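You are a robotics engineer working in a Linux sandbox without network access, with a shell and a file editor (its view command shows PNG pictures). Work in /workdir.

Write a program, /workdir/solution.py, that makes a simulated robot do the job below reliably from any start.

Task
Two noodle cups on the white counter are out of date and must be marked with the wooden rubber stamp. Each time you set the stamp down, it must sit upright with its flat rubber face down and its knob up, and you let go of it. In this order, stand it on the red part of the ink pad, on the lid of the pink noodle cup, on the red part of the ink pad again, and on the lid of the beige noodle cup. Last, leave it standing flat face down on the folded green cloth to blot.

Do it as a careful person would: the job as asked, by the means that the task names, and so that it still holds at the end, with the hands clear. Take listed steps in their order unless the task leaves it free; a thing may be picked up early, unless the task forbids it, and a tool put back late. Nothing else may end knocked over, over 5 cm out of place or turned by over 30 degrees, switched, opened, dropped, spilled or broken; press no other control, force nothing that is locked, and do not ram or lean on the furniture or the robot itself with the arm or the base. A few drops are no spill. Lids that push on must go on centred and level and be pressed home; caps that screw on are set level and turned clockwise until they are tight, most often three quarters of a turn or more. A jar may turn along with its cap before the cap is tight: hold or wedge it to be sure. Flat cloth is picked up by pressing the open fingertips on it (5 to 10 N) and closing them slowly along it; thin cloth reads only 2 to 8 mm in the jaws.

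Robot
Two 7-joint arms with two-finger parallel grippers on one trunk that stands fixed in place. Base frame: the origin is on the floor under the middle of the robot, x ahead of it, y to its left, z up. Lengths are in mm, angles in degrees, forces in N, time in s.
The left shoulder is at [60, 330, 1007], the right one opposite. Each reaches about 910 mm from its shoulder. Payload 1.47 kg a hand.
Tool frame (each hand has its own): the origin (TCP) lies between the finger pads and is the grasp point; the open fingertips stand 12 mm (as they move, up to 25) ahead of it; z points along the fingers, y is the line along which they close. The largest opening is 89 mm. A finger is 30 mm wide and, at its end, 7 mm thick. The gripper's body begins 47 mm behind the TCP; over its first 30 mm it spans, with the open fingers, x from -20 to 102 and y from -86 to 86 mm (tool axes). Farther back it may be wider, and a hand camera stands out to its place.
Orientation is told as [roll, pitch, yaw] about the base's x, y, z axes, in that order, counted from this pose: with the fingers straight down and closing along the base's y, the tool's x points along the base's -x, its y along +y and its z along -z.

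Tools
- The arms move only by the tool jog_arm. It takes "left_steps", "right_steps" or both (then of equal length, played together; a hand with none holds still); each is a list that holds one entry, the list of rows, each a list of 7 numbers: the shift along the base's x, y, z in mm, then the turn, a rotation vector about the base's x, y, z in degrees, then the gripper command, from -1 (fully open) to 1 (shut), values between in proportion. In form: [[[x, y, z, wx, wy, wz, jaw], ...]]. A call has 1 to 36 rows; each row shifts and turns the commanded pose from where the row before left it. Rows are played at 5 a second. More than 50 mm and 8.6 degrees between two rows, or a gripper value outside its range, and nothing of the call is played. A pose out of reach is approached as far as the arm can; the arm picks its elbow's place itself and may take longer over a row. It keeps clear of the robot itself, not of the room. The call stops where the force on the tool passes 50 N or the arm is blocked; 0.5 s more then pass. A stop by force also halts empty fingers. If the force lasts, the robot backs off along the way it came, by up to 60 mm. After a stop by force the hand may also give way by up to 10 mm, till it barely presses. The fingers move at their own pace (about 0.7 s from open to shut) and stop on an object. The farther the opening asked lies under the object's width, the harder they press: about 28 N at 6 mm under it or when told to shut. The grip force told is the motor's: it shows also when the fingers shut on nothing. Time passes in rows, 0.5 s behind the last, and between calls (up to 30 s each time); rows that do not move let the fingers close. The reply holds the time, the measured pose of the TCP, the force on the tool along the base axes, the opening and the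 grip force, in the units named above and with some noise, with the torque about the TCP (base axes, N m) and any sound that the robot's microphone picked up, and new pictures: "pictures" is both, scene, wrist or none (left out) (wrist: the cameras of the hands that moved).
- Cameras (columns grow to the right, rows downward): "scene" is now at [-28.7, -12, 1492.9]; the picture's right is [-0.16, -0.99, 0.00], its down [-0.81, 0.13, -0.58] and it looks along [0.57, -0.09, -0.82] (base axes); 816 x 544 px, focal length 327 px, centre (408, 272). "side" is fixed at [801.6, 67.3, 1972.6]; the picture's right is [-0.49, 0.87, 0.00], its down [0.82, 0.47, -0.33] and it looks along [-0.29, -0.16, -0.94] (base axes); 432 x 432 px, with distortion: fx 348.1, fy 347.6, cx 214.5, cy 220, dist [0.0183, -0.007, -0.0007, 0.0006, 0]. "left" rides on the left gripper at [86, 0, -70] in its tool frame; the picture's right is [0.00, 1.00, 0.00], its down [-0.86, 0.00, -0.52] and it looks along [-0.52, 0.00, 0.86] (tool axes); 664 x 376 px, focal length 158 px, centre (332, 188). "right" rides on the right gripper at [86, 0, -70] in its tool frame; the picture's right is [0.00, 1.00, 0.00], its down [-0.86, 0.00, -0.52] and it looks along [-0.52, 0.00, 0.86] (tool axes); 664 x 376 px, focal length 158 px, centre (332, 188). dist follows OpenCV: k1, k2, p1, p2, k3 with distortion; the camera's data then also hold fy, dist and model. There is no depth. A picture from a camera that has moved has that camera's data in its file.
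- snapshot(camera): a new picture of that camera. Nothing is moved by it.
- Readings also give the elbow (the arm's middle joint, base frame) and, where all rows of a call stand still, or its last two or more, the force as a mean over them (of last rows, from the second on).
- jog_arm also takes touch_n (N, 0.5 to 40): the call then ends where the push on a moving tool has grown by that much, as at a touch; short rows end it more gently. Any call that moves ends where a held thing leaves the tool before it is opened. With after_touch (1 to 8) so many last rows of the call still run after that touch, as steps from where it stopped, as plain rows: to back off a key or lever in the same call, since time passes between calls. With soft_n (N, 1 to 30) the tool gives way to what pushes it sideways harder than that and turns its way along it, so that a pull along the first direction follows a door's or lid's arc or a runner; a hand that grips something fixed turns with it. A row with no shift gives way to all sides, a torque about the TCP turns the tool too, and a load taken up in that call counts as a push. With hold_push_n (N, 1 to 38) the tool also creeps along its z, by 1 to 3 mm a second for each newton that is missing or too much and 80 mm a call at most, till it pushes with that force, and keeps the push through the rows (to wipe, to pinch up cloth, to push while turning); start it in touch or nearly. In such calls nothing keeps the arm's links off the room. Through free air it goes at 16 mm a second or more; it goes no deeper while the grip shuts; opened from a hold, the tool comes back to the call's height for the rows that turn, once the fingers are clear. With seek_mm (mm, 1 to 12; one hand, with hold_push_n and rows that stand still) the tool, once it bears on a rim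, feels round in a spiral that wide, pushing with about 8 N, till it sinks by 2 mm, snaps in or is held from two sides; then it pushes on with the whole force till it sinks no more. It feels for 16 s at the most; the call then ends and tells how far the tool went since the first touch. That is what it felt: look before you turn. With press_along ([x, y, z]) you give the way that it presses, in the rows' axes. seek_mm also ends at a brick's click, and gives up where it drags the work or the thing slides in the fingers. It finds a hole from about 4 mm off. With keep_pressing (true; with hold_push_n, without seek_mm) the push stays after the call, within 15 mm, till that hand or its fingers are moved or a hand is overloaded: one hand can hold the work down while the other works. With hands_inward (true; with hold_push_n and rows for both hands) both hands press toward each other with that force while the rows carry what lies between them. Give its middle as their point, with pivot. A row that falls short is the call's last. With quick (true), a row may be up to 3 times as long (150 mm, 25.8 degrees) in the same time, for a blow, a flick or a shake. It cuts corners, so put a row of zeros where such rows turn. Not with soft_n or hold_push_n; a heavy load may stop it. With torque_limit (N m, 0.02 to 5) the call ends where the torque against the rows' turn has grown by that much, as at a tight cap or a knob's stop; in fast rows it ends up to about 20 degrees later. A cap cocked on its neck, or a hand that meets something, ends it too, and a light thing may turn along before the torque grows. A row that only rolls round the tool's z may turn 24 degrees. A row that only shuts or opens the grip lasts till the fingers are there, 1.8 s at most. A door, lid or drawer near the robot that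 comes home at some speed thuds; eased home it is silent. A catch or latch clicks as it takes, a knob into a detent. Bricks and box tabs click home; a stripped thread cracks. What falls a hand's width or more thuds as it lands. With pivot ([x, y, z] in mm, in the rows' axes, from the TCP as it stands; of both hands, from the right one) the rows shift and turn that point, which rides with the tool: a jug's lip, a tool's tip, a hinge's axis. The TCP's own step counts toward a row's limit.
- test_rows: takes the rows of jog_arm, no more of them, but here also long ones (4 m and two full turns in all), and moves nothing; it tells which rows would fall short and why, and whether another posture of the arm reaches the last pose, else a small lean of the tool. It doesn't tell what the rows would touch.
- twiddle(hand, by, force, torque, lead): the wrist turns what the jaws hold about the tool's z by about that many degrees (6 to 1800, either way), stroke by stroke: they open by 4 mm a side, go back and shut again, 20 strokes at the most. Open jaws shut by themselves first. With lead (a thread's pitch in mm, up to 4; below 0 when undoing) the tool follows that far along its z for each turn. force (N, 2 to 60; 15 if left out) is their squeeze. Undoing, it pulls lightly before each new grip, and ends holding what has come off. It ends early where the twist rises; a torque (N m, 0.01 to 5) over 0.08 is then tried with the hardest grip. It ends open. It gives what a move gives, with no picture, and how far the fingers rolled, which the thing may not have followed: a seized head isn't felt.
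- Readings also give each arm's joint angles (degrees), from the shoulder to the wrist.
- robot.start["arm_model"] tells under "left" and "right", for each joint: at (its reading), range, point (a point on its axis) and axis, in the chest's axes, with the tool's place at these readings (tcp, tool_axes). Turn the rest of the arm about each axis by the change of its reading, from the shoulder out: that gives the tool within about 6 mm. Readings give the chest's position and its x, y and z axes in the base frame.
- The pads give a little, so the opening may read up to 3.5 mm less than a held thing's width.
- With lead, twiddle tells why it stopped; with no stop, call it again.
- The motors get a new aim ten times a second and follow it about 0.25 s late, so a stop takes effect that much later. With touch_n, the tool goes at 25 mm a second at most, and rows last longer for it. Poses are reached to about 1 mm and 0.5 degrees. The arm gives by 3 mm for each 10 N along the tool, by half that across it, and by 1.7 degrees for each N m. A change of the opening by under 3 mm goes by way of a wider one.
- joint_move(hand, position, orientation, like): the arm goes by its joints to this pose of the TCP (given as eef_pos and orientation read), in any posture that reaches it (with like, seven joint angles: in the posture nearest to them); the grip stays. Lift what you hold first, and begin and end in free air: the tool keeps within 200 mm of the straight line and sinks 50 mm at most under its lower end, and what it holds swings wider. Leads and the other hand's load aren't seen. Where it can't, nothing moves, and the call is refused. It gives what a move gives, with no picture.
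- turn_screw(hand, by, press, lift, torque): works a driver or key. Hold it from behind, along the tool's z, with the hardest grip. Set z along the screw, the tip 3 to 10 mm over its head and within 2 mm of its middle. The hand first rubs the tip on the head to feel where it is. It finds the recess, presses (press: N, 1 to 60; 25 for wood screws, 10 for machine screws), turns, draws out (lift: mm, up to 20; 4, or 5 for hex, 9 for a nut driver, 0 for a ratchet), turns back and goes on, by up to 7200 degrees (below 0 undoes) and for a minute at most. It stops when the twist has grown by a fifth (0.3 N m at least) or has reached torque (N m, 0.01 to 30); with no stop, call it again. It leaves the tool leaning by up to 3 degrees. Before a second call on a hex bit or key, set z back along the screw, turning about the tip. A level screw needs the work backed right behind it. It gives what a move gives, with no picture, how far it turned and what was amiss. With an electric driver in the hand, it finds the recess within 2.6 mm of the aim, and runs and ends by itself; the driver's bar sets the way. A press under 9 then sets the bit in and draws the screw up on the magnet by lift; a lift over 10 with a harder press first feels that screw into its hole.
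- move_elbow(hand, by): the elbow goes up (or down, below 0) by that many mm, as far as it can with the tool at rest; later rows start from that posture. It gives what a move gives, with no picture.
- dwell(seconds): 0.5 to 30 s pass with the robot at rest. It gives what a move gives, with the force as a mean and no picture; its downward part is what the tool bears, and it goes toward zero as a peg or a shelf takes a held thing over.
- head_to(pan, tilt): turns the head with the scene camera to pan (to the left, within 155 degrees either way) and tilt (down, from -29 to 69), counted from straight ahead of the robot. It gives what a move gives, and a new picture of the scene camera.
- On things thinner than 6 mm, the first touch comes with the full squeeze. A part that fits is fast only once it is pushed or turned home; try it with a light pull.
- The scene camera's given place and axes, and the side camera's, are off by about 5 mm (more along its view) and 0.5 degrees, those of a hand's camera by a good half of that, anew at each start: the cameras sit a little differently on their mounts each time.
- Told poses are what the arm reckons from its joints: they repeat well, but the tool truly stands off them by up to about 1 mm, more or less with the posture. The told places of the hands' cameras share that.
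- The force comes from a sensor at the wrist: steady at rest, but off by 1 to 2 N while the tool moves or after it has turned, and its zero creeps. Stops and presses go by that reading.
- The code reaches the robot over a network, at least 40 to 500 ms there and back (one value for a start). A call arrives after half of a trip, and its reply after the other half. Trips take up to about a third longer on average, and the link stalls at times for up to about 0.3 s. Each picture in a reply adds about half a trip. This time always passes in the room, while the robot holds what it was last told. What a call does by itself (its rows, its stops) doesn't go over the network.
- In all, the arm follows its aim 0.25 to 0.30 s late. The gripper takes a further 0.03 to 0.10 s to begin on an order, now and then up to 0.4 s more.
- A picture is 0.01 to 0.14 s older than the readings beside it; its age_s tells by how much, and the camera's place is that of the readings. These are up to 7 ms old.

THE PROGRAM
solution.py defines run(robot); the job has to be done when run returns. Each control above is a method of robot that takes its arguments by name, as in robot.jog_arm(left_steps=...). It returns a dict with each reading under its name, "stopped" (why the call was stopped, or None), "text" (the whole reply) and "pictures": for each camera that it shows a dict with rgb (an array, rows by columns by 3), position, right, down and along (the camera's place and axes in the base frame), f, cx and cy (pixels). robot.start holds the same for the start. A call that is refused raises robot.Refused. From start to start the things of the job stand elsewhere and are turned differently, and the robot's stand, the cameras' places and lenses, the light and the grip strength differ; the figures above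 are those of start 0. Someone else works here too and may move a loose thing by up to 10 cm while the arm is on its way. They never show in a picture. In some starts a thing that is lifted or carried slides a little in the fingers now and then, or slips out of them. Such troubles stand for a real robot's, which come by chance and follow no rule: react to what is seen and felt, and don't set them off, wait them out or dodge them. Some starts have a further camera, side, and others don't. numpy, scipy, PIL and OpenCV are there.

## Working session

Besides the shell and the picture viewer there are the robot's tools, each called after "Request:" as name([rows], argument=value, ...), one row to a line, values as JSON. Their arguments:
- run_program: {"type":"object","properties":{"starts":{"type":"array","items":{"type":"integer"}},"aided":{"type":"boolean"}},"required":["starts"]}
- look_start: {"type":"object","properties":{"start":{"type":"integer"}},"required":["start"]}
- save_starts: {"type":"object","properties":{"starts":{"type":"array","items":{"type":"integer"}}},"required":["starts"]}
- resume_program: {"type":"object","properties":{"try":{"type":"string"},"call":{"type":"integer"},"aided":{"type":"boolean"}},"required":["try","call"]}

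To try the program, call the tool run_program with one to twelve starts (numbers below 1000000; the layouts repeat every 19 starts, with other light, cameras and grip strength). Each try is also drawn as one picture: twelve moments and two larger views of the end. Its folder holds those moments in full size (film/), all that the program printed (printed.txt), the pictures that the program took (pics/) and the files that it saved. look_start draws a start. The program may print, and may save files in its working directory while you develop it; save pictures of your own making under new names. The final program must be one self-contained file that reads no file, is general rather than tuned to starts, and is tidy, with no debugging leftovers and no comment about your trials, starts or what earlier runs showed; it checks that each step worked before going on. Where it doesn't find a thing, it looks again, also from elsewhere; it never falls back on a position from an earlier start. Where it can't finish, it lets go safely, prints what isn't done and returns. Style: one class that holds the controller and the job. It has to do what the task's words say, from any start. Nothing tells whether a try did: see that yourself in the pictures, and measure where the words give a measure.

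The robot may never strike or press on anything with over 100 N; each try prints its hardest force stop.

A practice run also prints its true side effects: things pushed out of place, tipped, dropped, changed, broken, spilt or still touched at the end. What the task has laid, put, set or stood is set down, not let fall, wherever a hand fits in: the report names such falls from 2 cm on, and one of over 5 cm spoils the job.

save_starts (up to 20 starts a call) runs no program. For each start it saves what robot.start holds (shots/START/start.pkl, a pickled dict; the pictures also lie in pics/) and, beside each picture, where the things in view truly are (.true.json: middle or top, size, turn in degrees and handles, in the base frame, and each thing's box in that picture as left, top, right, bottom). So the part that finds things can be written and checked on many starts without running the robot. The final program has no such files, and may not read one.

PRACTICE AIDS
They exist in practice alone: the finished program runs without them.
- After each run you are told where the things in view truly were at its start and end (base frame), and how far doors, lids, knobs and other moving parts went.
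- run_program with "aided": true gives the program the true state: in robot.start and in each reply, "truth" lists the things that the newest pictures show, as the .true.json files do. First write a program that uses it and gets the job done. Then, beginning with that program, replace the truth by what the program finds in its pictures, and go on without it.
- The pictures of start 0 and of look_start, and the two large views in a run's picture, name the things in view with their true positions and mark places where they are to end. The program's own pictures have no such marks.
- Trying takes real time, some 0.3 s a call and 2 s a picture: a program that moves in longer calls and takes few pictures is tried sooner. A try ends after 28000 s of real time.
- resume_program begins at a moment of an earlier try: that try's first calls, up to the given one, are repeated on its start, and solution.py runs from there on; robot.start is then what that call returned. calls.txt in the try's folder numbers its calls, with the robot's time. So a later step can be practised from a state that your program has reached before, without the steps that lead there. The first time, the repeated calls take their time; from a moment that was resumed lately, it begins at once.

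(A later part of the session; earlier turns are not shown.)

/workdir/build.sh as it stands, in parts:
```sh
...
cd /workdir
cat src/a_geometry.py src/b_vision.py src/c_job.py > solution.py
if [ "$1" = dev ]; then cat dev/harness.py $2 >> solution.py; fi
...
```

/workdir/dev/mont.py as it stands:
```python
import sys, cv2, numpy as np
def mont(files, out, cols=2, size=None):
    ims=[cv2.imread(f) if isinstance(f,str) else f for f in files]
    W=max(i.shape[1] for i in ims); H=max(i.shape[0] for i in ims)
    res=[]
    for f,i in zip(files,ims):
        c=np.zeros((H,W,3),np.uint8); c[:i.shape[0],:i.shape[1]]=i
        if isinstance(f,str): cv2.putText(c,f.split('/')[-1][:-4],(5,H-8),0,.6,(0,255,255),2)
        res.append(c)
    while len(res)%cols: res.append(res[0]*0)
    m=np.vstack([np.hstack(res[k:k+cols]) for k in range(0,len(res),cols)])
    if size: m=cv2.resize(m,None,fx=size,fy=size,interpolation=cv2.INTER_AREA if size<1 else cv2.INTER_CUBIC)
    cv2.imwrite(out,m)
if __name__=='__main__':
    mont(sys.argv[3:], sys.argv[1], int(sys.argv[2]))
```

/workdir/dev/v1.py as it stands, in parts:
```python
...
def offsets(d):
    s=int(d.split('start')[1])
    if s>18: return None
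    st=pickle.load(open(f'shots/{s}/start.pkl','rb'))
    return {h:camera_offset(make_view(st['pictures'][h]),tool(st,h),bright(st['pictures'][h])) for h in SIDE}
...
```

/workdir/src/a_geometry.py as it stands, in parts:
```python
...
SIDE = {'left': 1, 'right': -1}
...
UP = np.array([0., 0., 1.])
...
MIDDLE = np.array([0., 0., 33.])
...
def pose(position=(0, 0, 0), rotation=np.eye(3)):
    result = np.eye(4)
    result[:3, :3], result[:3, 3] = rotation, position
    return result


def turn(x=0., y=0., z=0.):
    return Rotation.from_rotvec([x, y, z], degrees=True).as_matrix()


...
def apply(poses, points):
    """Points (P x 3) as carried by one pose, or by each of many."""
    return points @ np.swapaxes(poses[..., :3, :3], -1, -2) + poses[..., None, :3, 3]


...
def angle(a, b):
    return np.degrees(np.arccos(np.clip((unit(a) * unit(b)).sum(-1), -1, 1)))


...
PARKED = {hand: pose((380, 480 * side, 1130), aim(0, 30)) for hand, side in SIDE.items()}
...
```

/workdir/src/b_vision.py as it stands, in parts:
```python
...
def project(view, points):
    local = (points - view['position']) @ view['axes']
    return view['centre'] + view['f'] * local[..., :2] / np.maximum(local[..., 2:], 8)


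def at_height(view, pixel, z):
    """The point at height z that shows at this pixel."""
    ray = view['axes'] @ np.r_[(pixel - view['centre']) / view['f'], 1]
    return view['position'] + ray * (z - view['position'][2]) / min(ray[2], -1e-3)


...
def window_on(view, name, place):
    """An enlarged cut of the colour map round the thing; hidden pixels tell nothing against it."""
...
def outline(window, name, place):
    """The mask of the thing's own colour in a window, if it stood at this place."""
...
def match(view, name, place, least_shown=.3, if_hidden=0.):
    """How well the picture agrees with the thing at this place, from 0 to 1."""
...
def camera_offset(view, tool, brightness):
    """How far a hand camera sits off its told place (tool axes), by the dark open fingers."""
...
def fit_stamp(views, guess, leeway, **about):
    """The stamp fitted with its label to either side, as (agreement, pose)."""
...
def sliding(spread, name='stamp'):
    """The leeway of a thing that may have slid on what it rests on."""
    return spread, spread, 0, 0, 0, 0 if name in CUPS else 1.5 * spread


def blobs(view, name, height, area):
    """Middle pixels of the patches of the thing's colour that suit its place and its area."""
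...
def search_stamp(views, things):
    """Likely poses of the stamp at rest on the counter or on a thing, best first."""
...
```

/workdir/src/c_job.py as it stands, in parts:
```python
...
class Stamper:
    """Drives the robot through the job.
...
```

```bash
cd /workdir; grep -n -B12 -A80 -m1 "slipped" runs/011_start0/out.txt | cut -c1-220
```

```text
56- 110.5 #82 watch_stamp ['right']  | knob [ 677. -123.  875.] tilt 0 yaw 129 err [1. 1. 0.] true tilt 0 yaw -51.0 cpu 0.1
57- 110.5 #82 set_down ['ink pad'] True cpu 0.6
58- 110.5 #82 stand_on ['ink pad']  cpu 1.1
59- 110.5 #83 choose_grip ['beige cup'] right knob tilt 28 head 24 strain 0.0 cam 0.5 cpu 0.3
60- 113.2 #85 look ['right'] beig clot ink  pink cpu 0.1
61- 113.2 #85 watch_stamp ['right']  | knob [ 676. -124.  875.] tilt 0 yaw 129 err [0. 0. 0.] true tilt 0 yaw -51.0 cpu 0.1
62- 117.8 #88 look ['right'] ink  pink cpu 0.1
63- 117.8 #88 watch_stamp ['right']  | knob [ 676. -124.  875.] tilt 0 yaw 128 err [0. 0. 0.] true tilt 0 yaw -51.0 cpu 0.2
64- 121.6 #90 take_hold ['right', 'knob']  | knob [ 677. -124.  875.] tilt 0 yaw 128 err [-0.  1.  0.] true tilt 0 yaw -51.0 w 30.8 F [0.0, 0.0, 0.1] j [ 17.  24.   2. 111.   6.  17. -11.] cpu 0.0
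65- 124.0 #92 look ['scene'] beig clot ink  pink | knob [ 676. -124.  999.] tilt 0 yaw 128 err [-1. -0.  1.] true tilt 0 yaw -51.0 cpu 0.1
66- 124.0 #93 choose_spot ['beige cup'] [-0.  0.] cpu 0.0
67-    ! 94 [] stopped in row 16 (right hand): the held thing left the tool; the commanded pose is now the measured one
68:On the way to the beige cup: the stamp slipped out of the fingers.
69- 132.2 #97 look ['right'] beig ink  cpu 0.1
70- 135.3 #100 look ['right'] beig ink  cpu 0.1
71- 138.0 #103 look ['right'] beig cpu 0.1
72- 138.0 #103 inspect [] False cpu 1.7
73- 143.2 #105 rest ['right']  cpu 0.0
74- 143.2 #106 look ['scene'] beig clot ink  pink cpu 0.1
75- 148.7 #109 look ['right'] beig cpu 0.1
76- 151.4 #112 look ['right'] beig cpu 0.1
77- 151.4 #112 inspect [] False cpu 1.2
78- 155.2 #115 look ['right'] beig cpu 0.1
79- 158.1 #118 look ['right'] beig cpu 0.1
80- 158.1 #118 inspect [] False cpu 1.9
81- 158.1 #119 look ['side'] beig clot ink  pink cpu 0.1
82- 164.7 #122 look ['right'] beig ink  cpu 0.1
83- 167.4 #125 look ['right'] beig cpu 0.1
84- 167.4 #125 inspect [] False cpu 1.7
85- 171.7 #128 look ['right'] beig ink  cpu 0.1
86- 174.5 #131 look ['right'] beig cpu 0.1
87- 174.5 #131 inspect [] False cpu 1.6
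88- 179.0 #134 look ['right'] beig ink  pink cpu 0.1
89- 182.5 #137 look ['right'] beig ink  cpu 0.1
90- 185.0 #140 look ['right'] beig cpu 0.1
91- 185.0 #140 inspect [] False cpu 1.3
92- 189.1 #143 look ['right'] beig ink  cpu 0.1
93- 193.6 #146 look ['right'] beig clot ink  pink cpu 0.1
94- 198.0 #149 look ['right'] clot ink  pink cpu 0.1
95- 204.3 #151 rest ['right']  cpu 0.0
96-Stopped: the stamp is not to be found within reach. Not done: standing the stamp on the beige cup, then the cloth
97-offsets {'left': array([-4.2, -1.6,  0.2]), 'right': array([ 2.2,  0.7, -3.6])}
```

View /workdir/runs/011_start0/film.png

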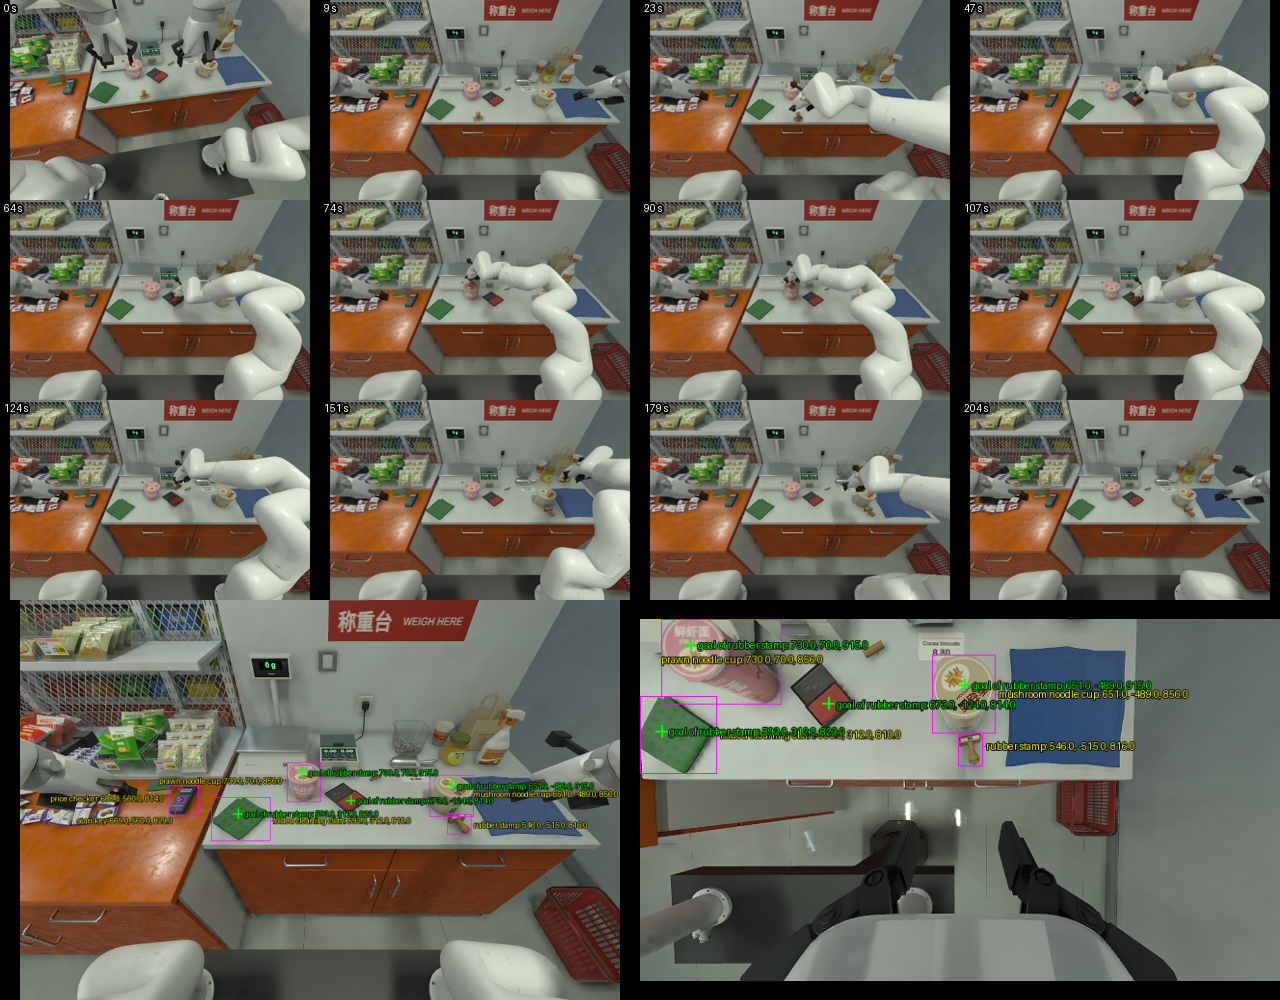

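```bash
cd /workdir; df -h . | tail -1; ls runs/011_start0/pics/*.png | tail -22 | tr '\n' ' '; cat runs/011_start0/pics/$(ls runs/011_start0/pics | grep json | tail -1); sed -n 105,130p runs/011_start0/calls.txt | cut -c1-150
```

```text
/dev/vda        252G  2.9G   79G   4% /
runs/011_start0/pics/102_right.png runs/011_start0/pics/105_right.png runs/011_start0/pics/110_scene.png runs/011_start0/pics/116_right.png runs/011_start0/pics/119_right.png runs/011_start0/pics/123_right.png runs/011_start0/pics/126_scene.png runs/011_start0/pics/129_right.png runs/011_start0/pics/133_right.png runs/011_start0/pics/136_right.png runs/011_start0/pics/139_right.png runs/011_start0/pics/140_side.png runs/011_start0/pics/144_right.png runs/011_start0/pics/147_right.png runs/011_start0/pics/151_right.png runs/011_start0/pics/154_right.png runs/011_start0/pics/158_right.png runs/011_start0/pics/161_right.png runs/011_start0/pics/164_right.png runs/011_start0/pics/168_right.png runs/011_start0/pics/171_right.png runs/011_start0/pics/174_right.png {"position": [612.2, 173.6, 1135.5], "right": [0.6755, -0.7374, -0.0004], "down": [-0.7372, -0.6754, 0.0206], "along": [-0.0155, -0.0136, -0.9998], "f": 158.0, "cx": 332.0, "cy": 188.0, "age_s": 0.049}105 143.2 s joint_move
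106 143.5 s snapshot
107 145.9 s test_rows
108 148.7 s jog_arm
109 149.0 s snapshot
110 149.4 s test_rows
111 151.4 s jog_arm
112 151.7 s snapshot
113 153.2 s test_rows
114 155.2 s jog_arm
115 155.4 s snapshot
116 156.0 s test_rows
117 158.1 s jog_arm
118 158.3 s snapshot
119 160.5 s snapshot
120 162.7 s test_rows
121 164.7 s jog_arm
122 164.9 s snapshot
123 165.4 s test_rows
124 167.4 s jog_arm
125 167.7 s snapshot
126 169.7 s test_rows
127 171.7 s jog_arm
128 172.0 s snapshot
129 172.5 s test_rows
130 174.5 s jog_arm
```

```bash
cd /workdir; python3 dev/mont.py my/m.png 2 runs/011_start0/pics/{116,119,123,129,133,136,139,144}_right.png
```

```text
(no output)
```

View /workdir/my/m.png

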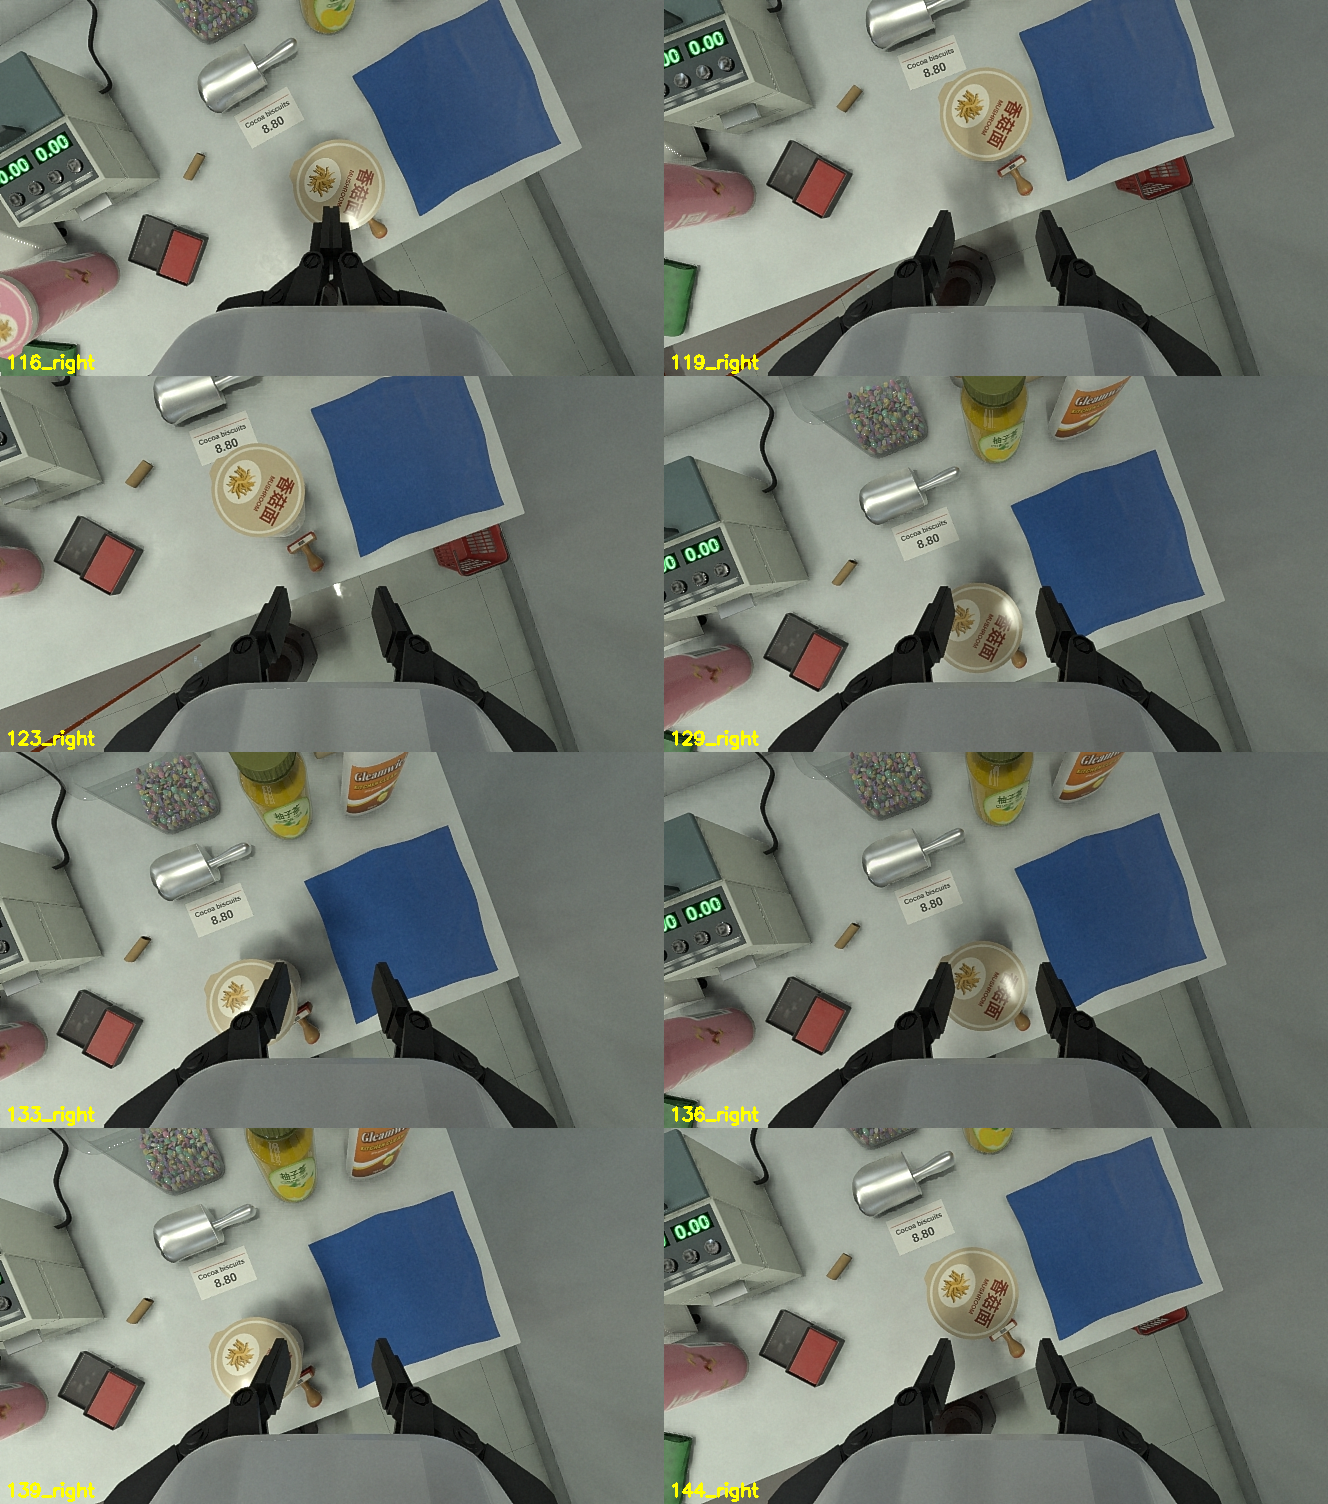

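```bash
cd /workdir; cat > dev/off.py <<'E'
import json, sys, types, numpy as np, cv2
sys.path.insert(0,'/workdir/dev')
src=''.join(open(f'/workdir/src/{f}').read() for f in ('a_geometry.py','b_vision.py','c_job.py'))
exec(compile(src,'sol','exec'),globals())
np.set_printoptions(suppress=True,linewidth=200,precision=2)
CAM=np.array([[0,-.8575,-.5145],[1,0,0],[0,-.5145,.8575]])
def picture(path):
    d=json.load(open(path[:-4]+'.json')); d['rgb']=cv2.imread(path)[...,::-1].copy(); return d
class Fake:
    Refused=KeyError
    def __init__(s): s.start={'pictures':{}}
    def snapshot(s,camera): return {'pictures':{camera:s.pic}}
def job_for(things,offsets={}):
    j=Stamper(Fake()); j.things=dict(things); j.camera_offset.update({k:np.array(v) for k,v in offsets.items()})
    j.tools={h:PARKED[h] for h in SIDE}; j.widths={h:66. for h in SIDE}
    j.tool=lambda h:j.tools[h]; j.width=lambda h:j.widths[h]
    return j
def look(j,path,width=66.):
    cam=path[:-4].split('_')[-1]; p=j.robot.pic=picture(path)
    j.tools={h:PARKED[h] for h in SIDE}
    if cam in SIDE:
        A=np.column_stack([p['right'],p['down'],p['along']]); R=A@CAM.T
        j.tools[cam]=pose(np.array(p['position'])-R@[86,0,-70],R); j.widths[cam]=width
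    v=j.look(cam); v['rgb']=p['rgb']; return v
def show(view,name,place,size=300):
    w=window_on(view,name,place); m=outline(w,name,place)
    shift=(.5-w['corner'])*w['scale']-.5; warp=np.array([[w['scale'],0,shift[0]],[0,w['scale'],shift[1]]])
    a=cv2.warpAffine(view['rgb'][...,::-1].copy(),warp,(200,200))
    b=np.dstack([(1-w['shown'])*120,np.maximum(w['weight'],0)*255,np.maximum(-w['weight'],0)*160]).astype(np.uint8)
    cs,_=cv2.findContours(m,cv2.RETR_LIST,cv2.CHAIN_APPROX_NONE)
    for i in (a,b): cv2.drawContours(i,cs,-1,(255,255,0),1)
    o=np.hstack([a,b]); cv2.putText(o,f'{match(view,name,place):.2f}',(3,15),0,.5,(0,255,255),1)
    return o
from mont import mont
E
cat > dev/o1.py <<'E'
exec(open('/workdir/dev/off.py').read())
T={'ink pad':pose((673,-124,814),turn(z=-50)),'pink cup':pose((730,70,912)),'beige cup':pose((651,-489,912)),'cloth':pose((593,312,820),turn(z=146))}
j=job_for(T,{'right':[2.2,.7,-3.6]})
D='/workdir/runs/011_start0/pics/'
vs=[look(j,D+f) for f in ('119_right.png','123_right.png')]
print([ (np.round(p),np.round(at_height(vs[0],p,825))) for p in blobs(vs[0],'stamp',825,2200)])
f=search_stamp(vs,j.things); ims=[]
for a,p in f[:6]:
    print(round(a,2),np.round(apply(p,MIDDLE[None])[0]),angle(p[:3,2],UP)); ims+=[show(v,'stamp',p) for v in vs]
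for y in (-168,):
  for l in (90,-90):
    R=turn(z=102)@turn(x=l)
    a,p=fit_stamp(vs,pose(np.array([546,-515,816])-R@[0,0,39],R),sliding(6)); print('true',l,a,np.round(apply(p,MIDDLE[None])[0])); ims+=[show(v,'stamp',p) for v in vs]
mont(ims,'/workdir/my/m.png',4)
E
python3 dev/o1.py
```

```text
[(array([183., 103.]), array([ 809., -246.,  825.])), (array([338., 124.]), array([ 662., -518.,  825.])), (array([358., 183.]), array([ 538., -515.,  825.]))]
0.6 [ 542. -513.  833.] 0.003623703321462323
0.6 [ 542. -513.  833.] 0.0036237034220402906
0.54 [ 538. -516.  825.] 109.99999995829207
0.54 [ 538. -516.  825.] 109.99999995829207
0.45 [ 546. -514.  816.] 89.99999999999999
0.45 [ 546. -514.  816.] 89.99999999999999
true 90 0.44625261425971985 [ 546. -515.  816.]
true -90 0.6061498522758484 [ 554. -512.  816.]
```

View /workdir/my/m.png

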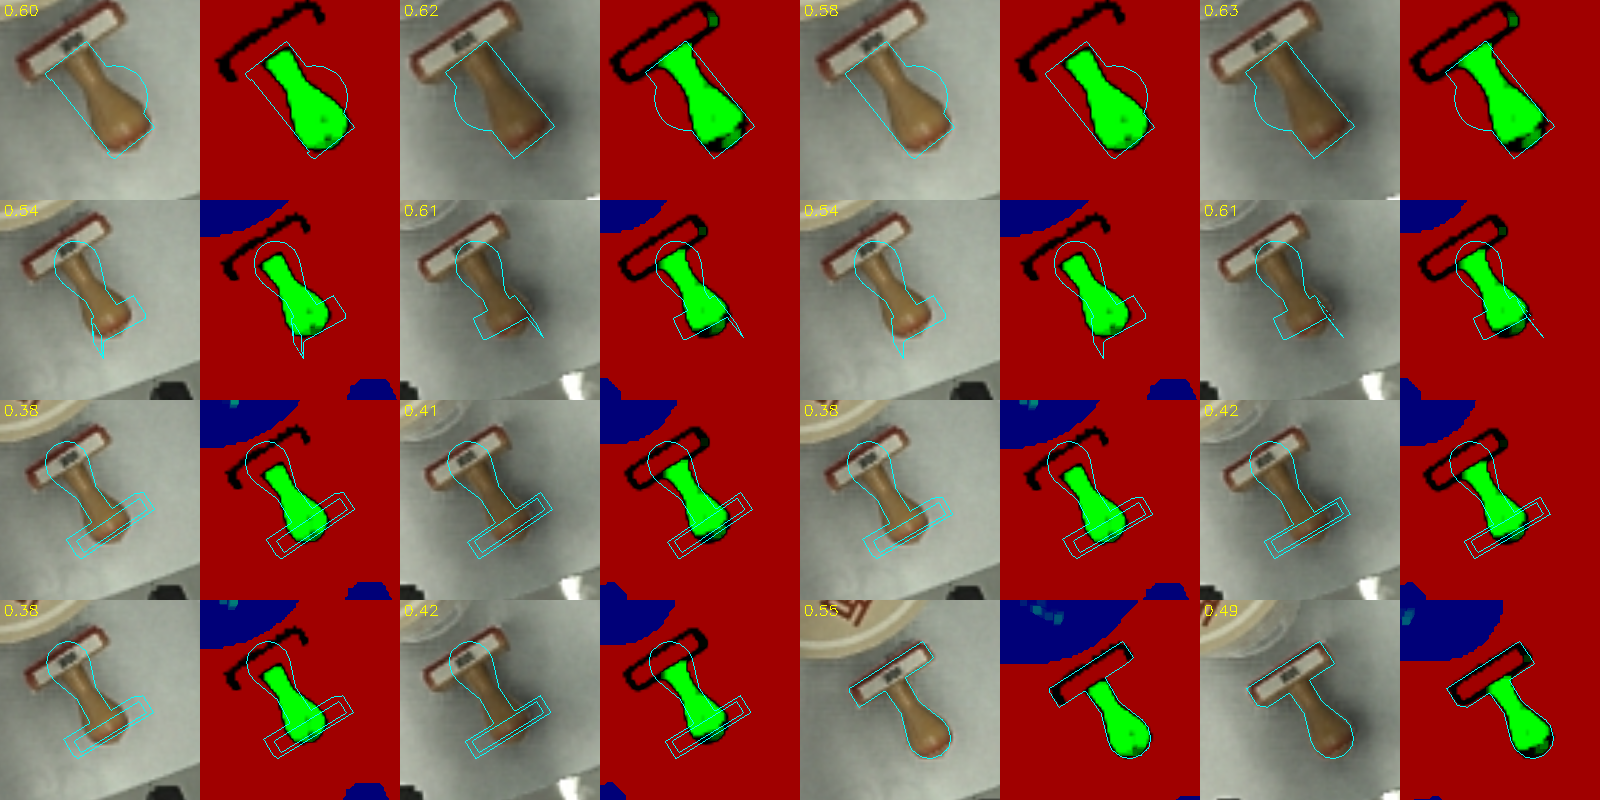

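```bash
cd /workdir; python3 - <<'E'
import json
print(json.dumps([t for t in json.load(open('/workdir/shots/0/pics/'+[f for f in __import__('os').listdir('/workdir/shots/0/pics') if 'scene' in f and 'true' in f][0]))][:3] if True else 0)[:1500])
E
ls shots/0 shots/0/pics; sed -n 1,60p dev/data.py
```

```text
["time_s", "things"]
shots/0:
pics
start.pkl

shots/0/pics:
000_left.json
000_left.png
000_left.true.json
000_right.json
000_right.png
000_right.true.json
000_scene.json
000_scene.png
000_scene.true.json
000_side.json
000_side.png
000_side.true.json
import pickle, glob, numpy as np
def records(pat='runs/00[56]_*'):
    for d in sorted(glob.glob(pat)):
        try: L=pickle.load(open(d+'/log.pkl','rb'))
        except FileNotFoundError: continue
        T={}
        for i,(tag,r) in enumerate(L):
            for t in r.get('truth') or []:
                if t['name']=='ink pad' and 'top' not in t:
                    a=np.radians(t['yaw']); t=dict(t,top=list(np.array(t['centre'])+[36*np.sin(a),-36*np.cos(a),6]))
                T[t['name']]=t
            for c,p in r['pictures'].items():
                yield d,i,tag,c,p,r,dict(T)
```

```bash
cd /workdir; python3 -c "
import json
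for t in json.load(open('shots/0/pics/000_scene.true.json'))['things'][:6]: print(t)"; cat dev/t8.py | head -30
```

```text
{'name': 'rubber stamp', 'centre': [495.0, 17.0, 839.0], 'size': [62.0, 32.0, 78.0], 'yaw': -78.0, 'tilt': 0, 'foot_top_z': [800.0, 878.0], 'handles': [[495.0, 17.0, 861.0]], 'box': [353, 244, 379, 272]}
{'name': 'ink pad', 'top': [673.0, -124.0, 814.0], 'size': [96.0, 58.0], 'yaw': -50.0}
{'name': 'prawn noodle cup', 'centre': [730.0, 70.0, 856.0], 'size': [132.0, 132.0, 112.0], 'yaw': -90.0, 'tilt': 0, 'foot_top_z': [800.0, 912.0], 'box': [311, 160, 360, 217]}
{'name': 'mushroom noodle cup', 'centre': [650.0, -488.0, 856.0], 'size': [132.0, 132.0, 112.0], 'yaw': 131.0, 'tilt': 0, 'foot_top_z': [800.0, 912.0], 'box': [512, 160, 566, 214]}
{'name': 'folded cleaning cloth', 'centre': [593.0, 312.0, 810.0], 'size': [161.0, 168.0, 20.0], 'yaw': 146.0, 'tilt': 0, 'foot_top_z': [799.0, 821.0], 'box': [212, 221, 297, 281]}
exec(open('dev/v1.py').read())
def show(p,v,name,P):
    w=window_on(v,name,P); s=w['scale']; sh=(.5-w['corner'])*s-.5
    im=cv2.warpAffine(np.ascontiguousarray(p['rgb'][...,::-1]),np.array([[s,0,sh[0]],[0,s,sh[1]]]),(200,200),flags=cv2.INTER_CUBIC)
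    m=cv2.cvtColor(((w['weight']+1)*127).astype(np.uint8),cv2.COLOR_GRAY2BGR)
    cs,_=cv2.findContours(outline(w,name,P),cv2.RETR_LIST,1); cv2.drawContours(m,cs,-1,(0,0,255),1)
    return np.vstack([im,m])
if __name__=='__main__':
  ims=[]
  for d,R in list(by_run().items()):
    off=offsets(d)
    if not off: continue
    for _,i,tag,c,p,r,T in R:
        if c in SIDE and tag in('at',) and T['rubber stamp']['tilt']<2:
            v=hview(p,r,c,off); P=true_pose(T,'stamp')
            F=[fit([v],'stamp',P@pose(rotation=turn(z=a)),(6,6,0,0,0,12)) for a in(0,180)]
            print(d,T['rubber stamp']['yaw'],[round(match(v,'stamp',f)[0],2) for f in F],[round(wrapd(yaw_of(f)-yaw_of(P)),1) for f in F],np.round((v['position']-P[:3,3])@P[:3,:3]))
            ims.append(show(p,v,'stamp',F[0])); break
  mont(ims[:16],'my/a.png',8)
```

```bash
cd /workdir; cat > dev/o2.py <<'E'
exec(open('/workdir/dev/off.py').read())
T={'ink pad':pose((673,-124,814),turn(z=-50)),'pink cup':pose((730,70,912)),'beige cup':pose((651,-489,912)),'cloth':pose((593,312,820),turn(z=146))}
j=job_for(T,{'right':[2.2,.7,-3.6]})
D='/workdir/runs/011_start0/pics/'
ims=[]
for f in ('119_right.png','123_right.png','126_scene.png','140_side.png'):
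    v=look(j,D+f); c=project(v,np.array([[546,-515,816.]]))[0].astype(int)
    sl=np.s_[max(c[1]-30,0):c[1]+30,max(c[0]-30,0):c[0]+30]
    up=lambda a: cv2.resize(a,(360,360),interpolation=cv2.INTER_NEAREST)
    ims+=[up(v['rgb'][sl][...,::-1].copy()),up(cv2.applyColorMap(np.clip((v['hue'][sl]+20)*255/80,0,255).astype(np.uint8),cv2.COLORMAP_JET)),up(cv2.applyColorMap(np.clip(v['saturation'][sl]*255/.8,0,255).astype(np.uint8),cv2.COLORMAP_JET))]
mont(ims,'/workdir/my/m.png',3,.8)
E
python3 dev/o2.py
```

```text
(no output)
```

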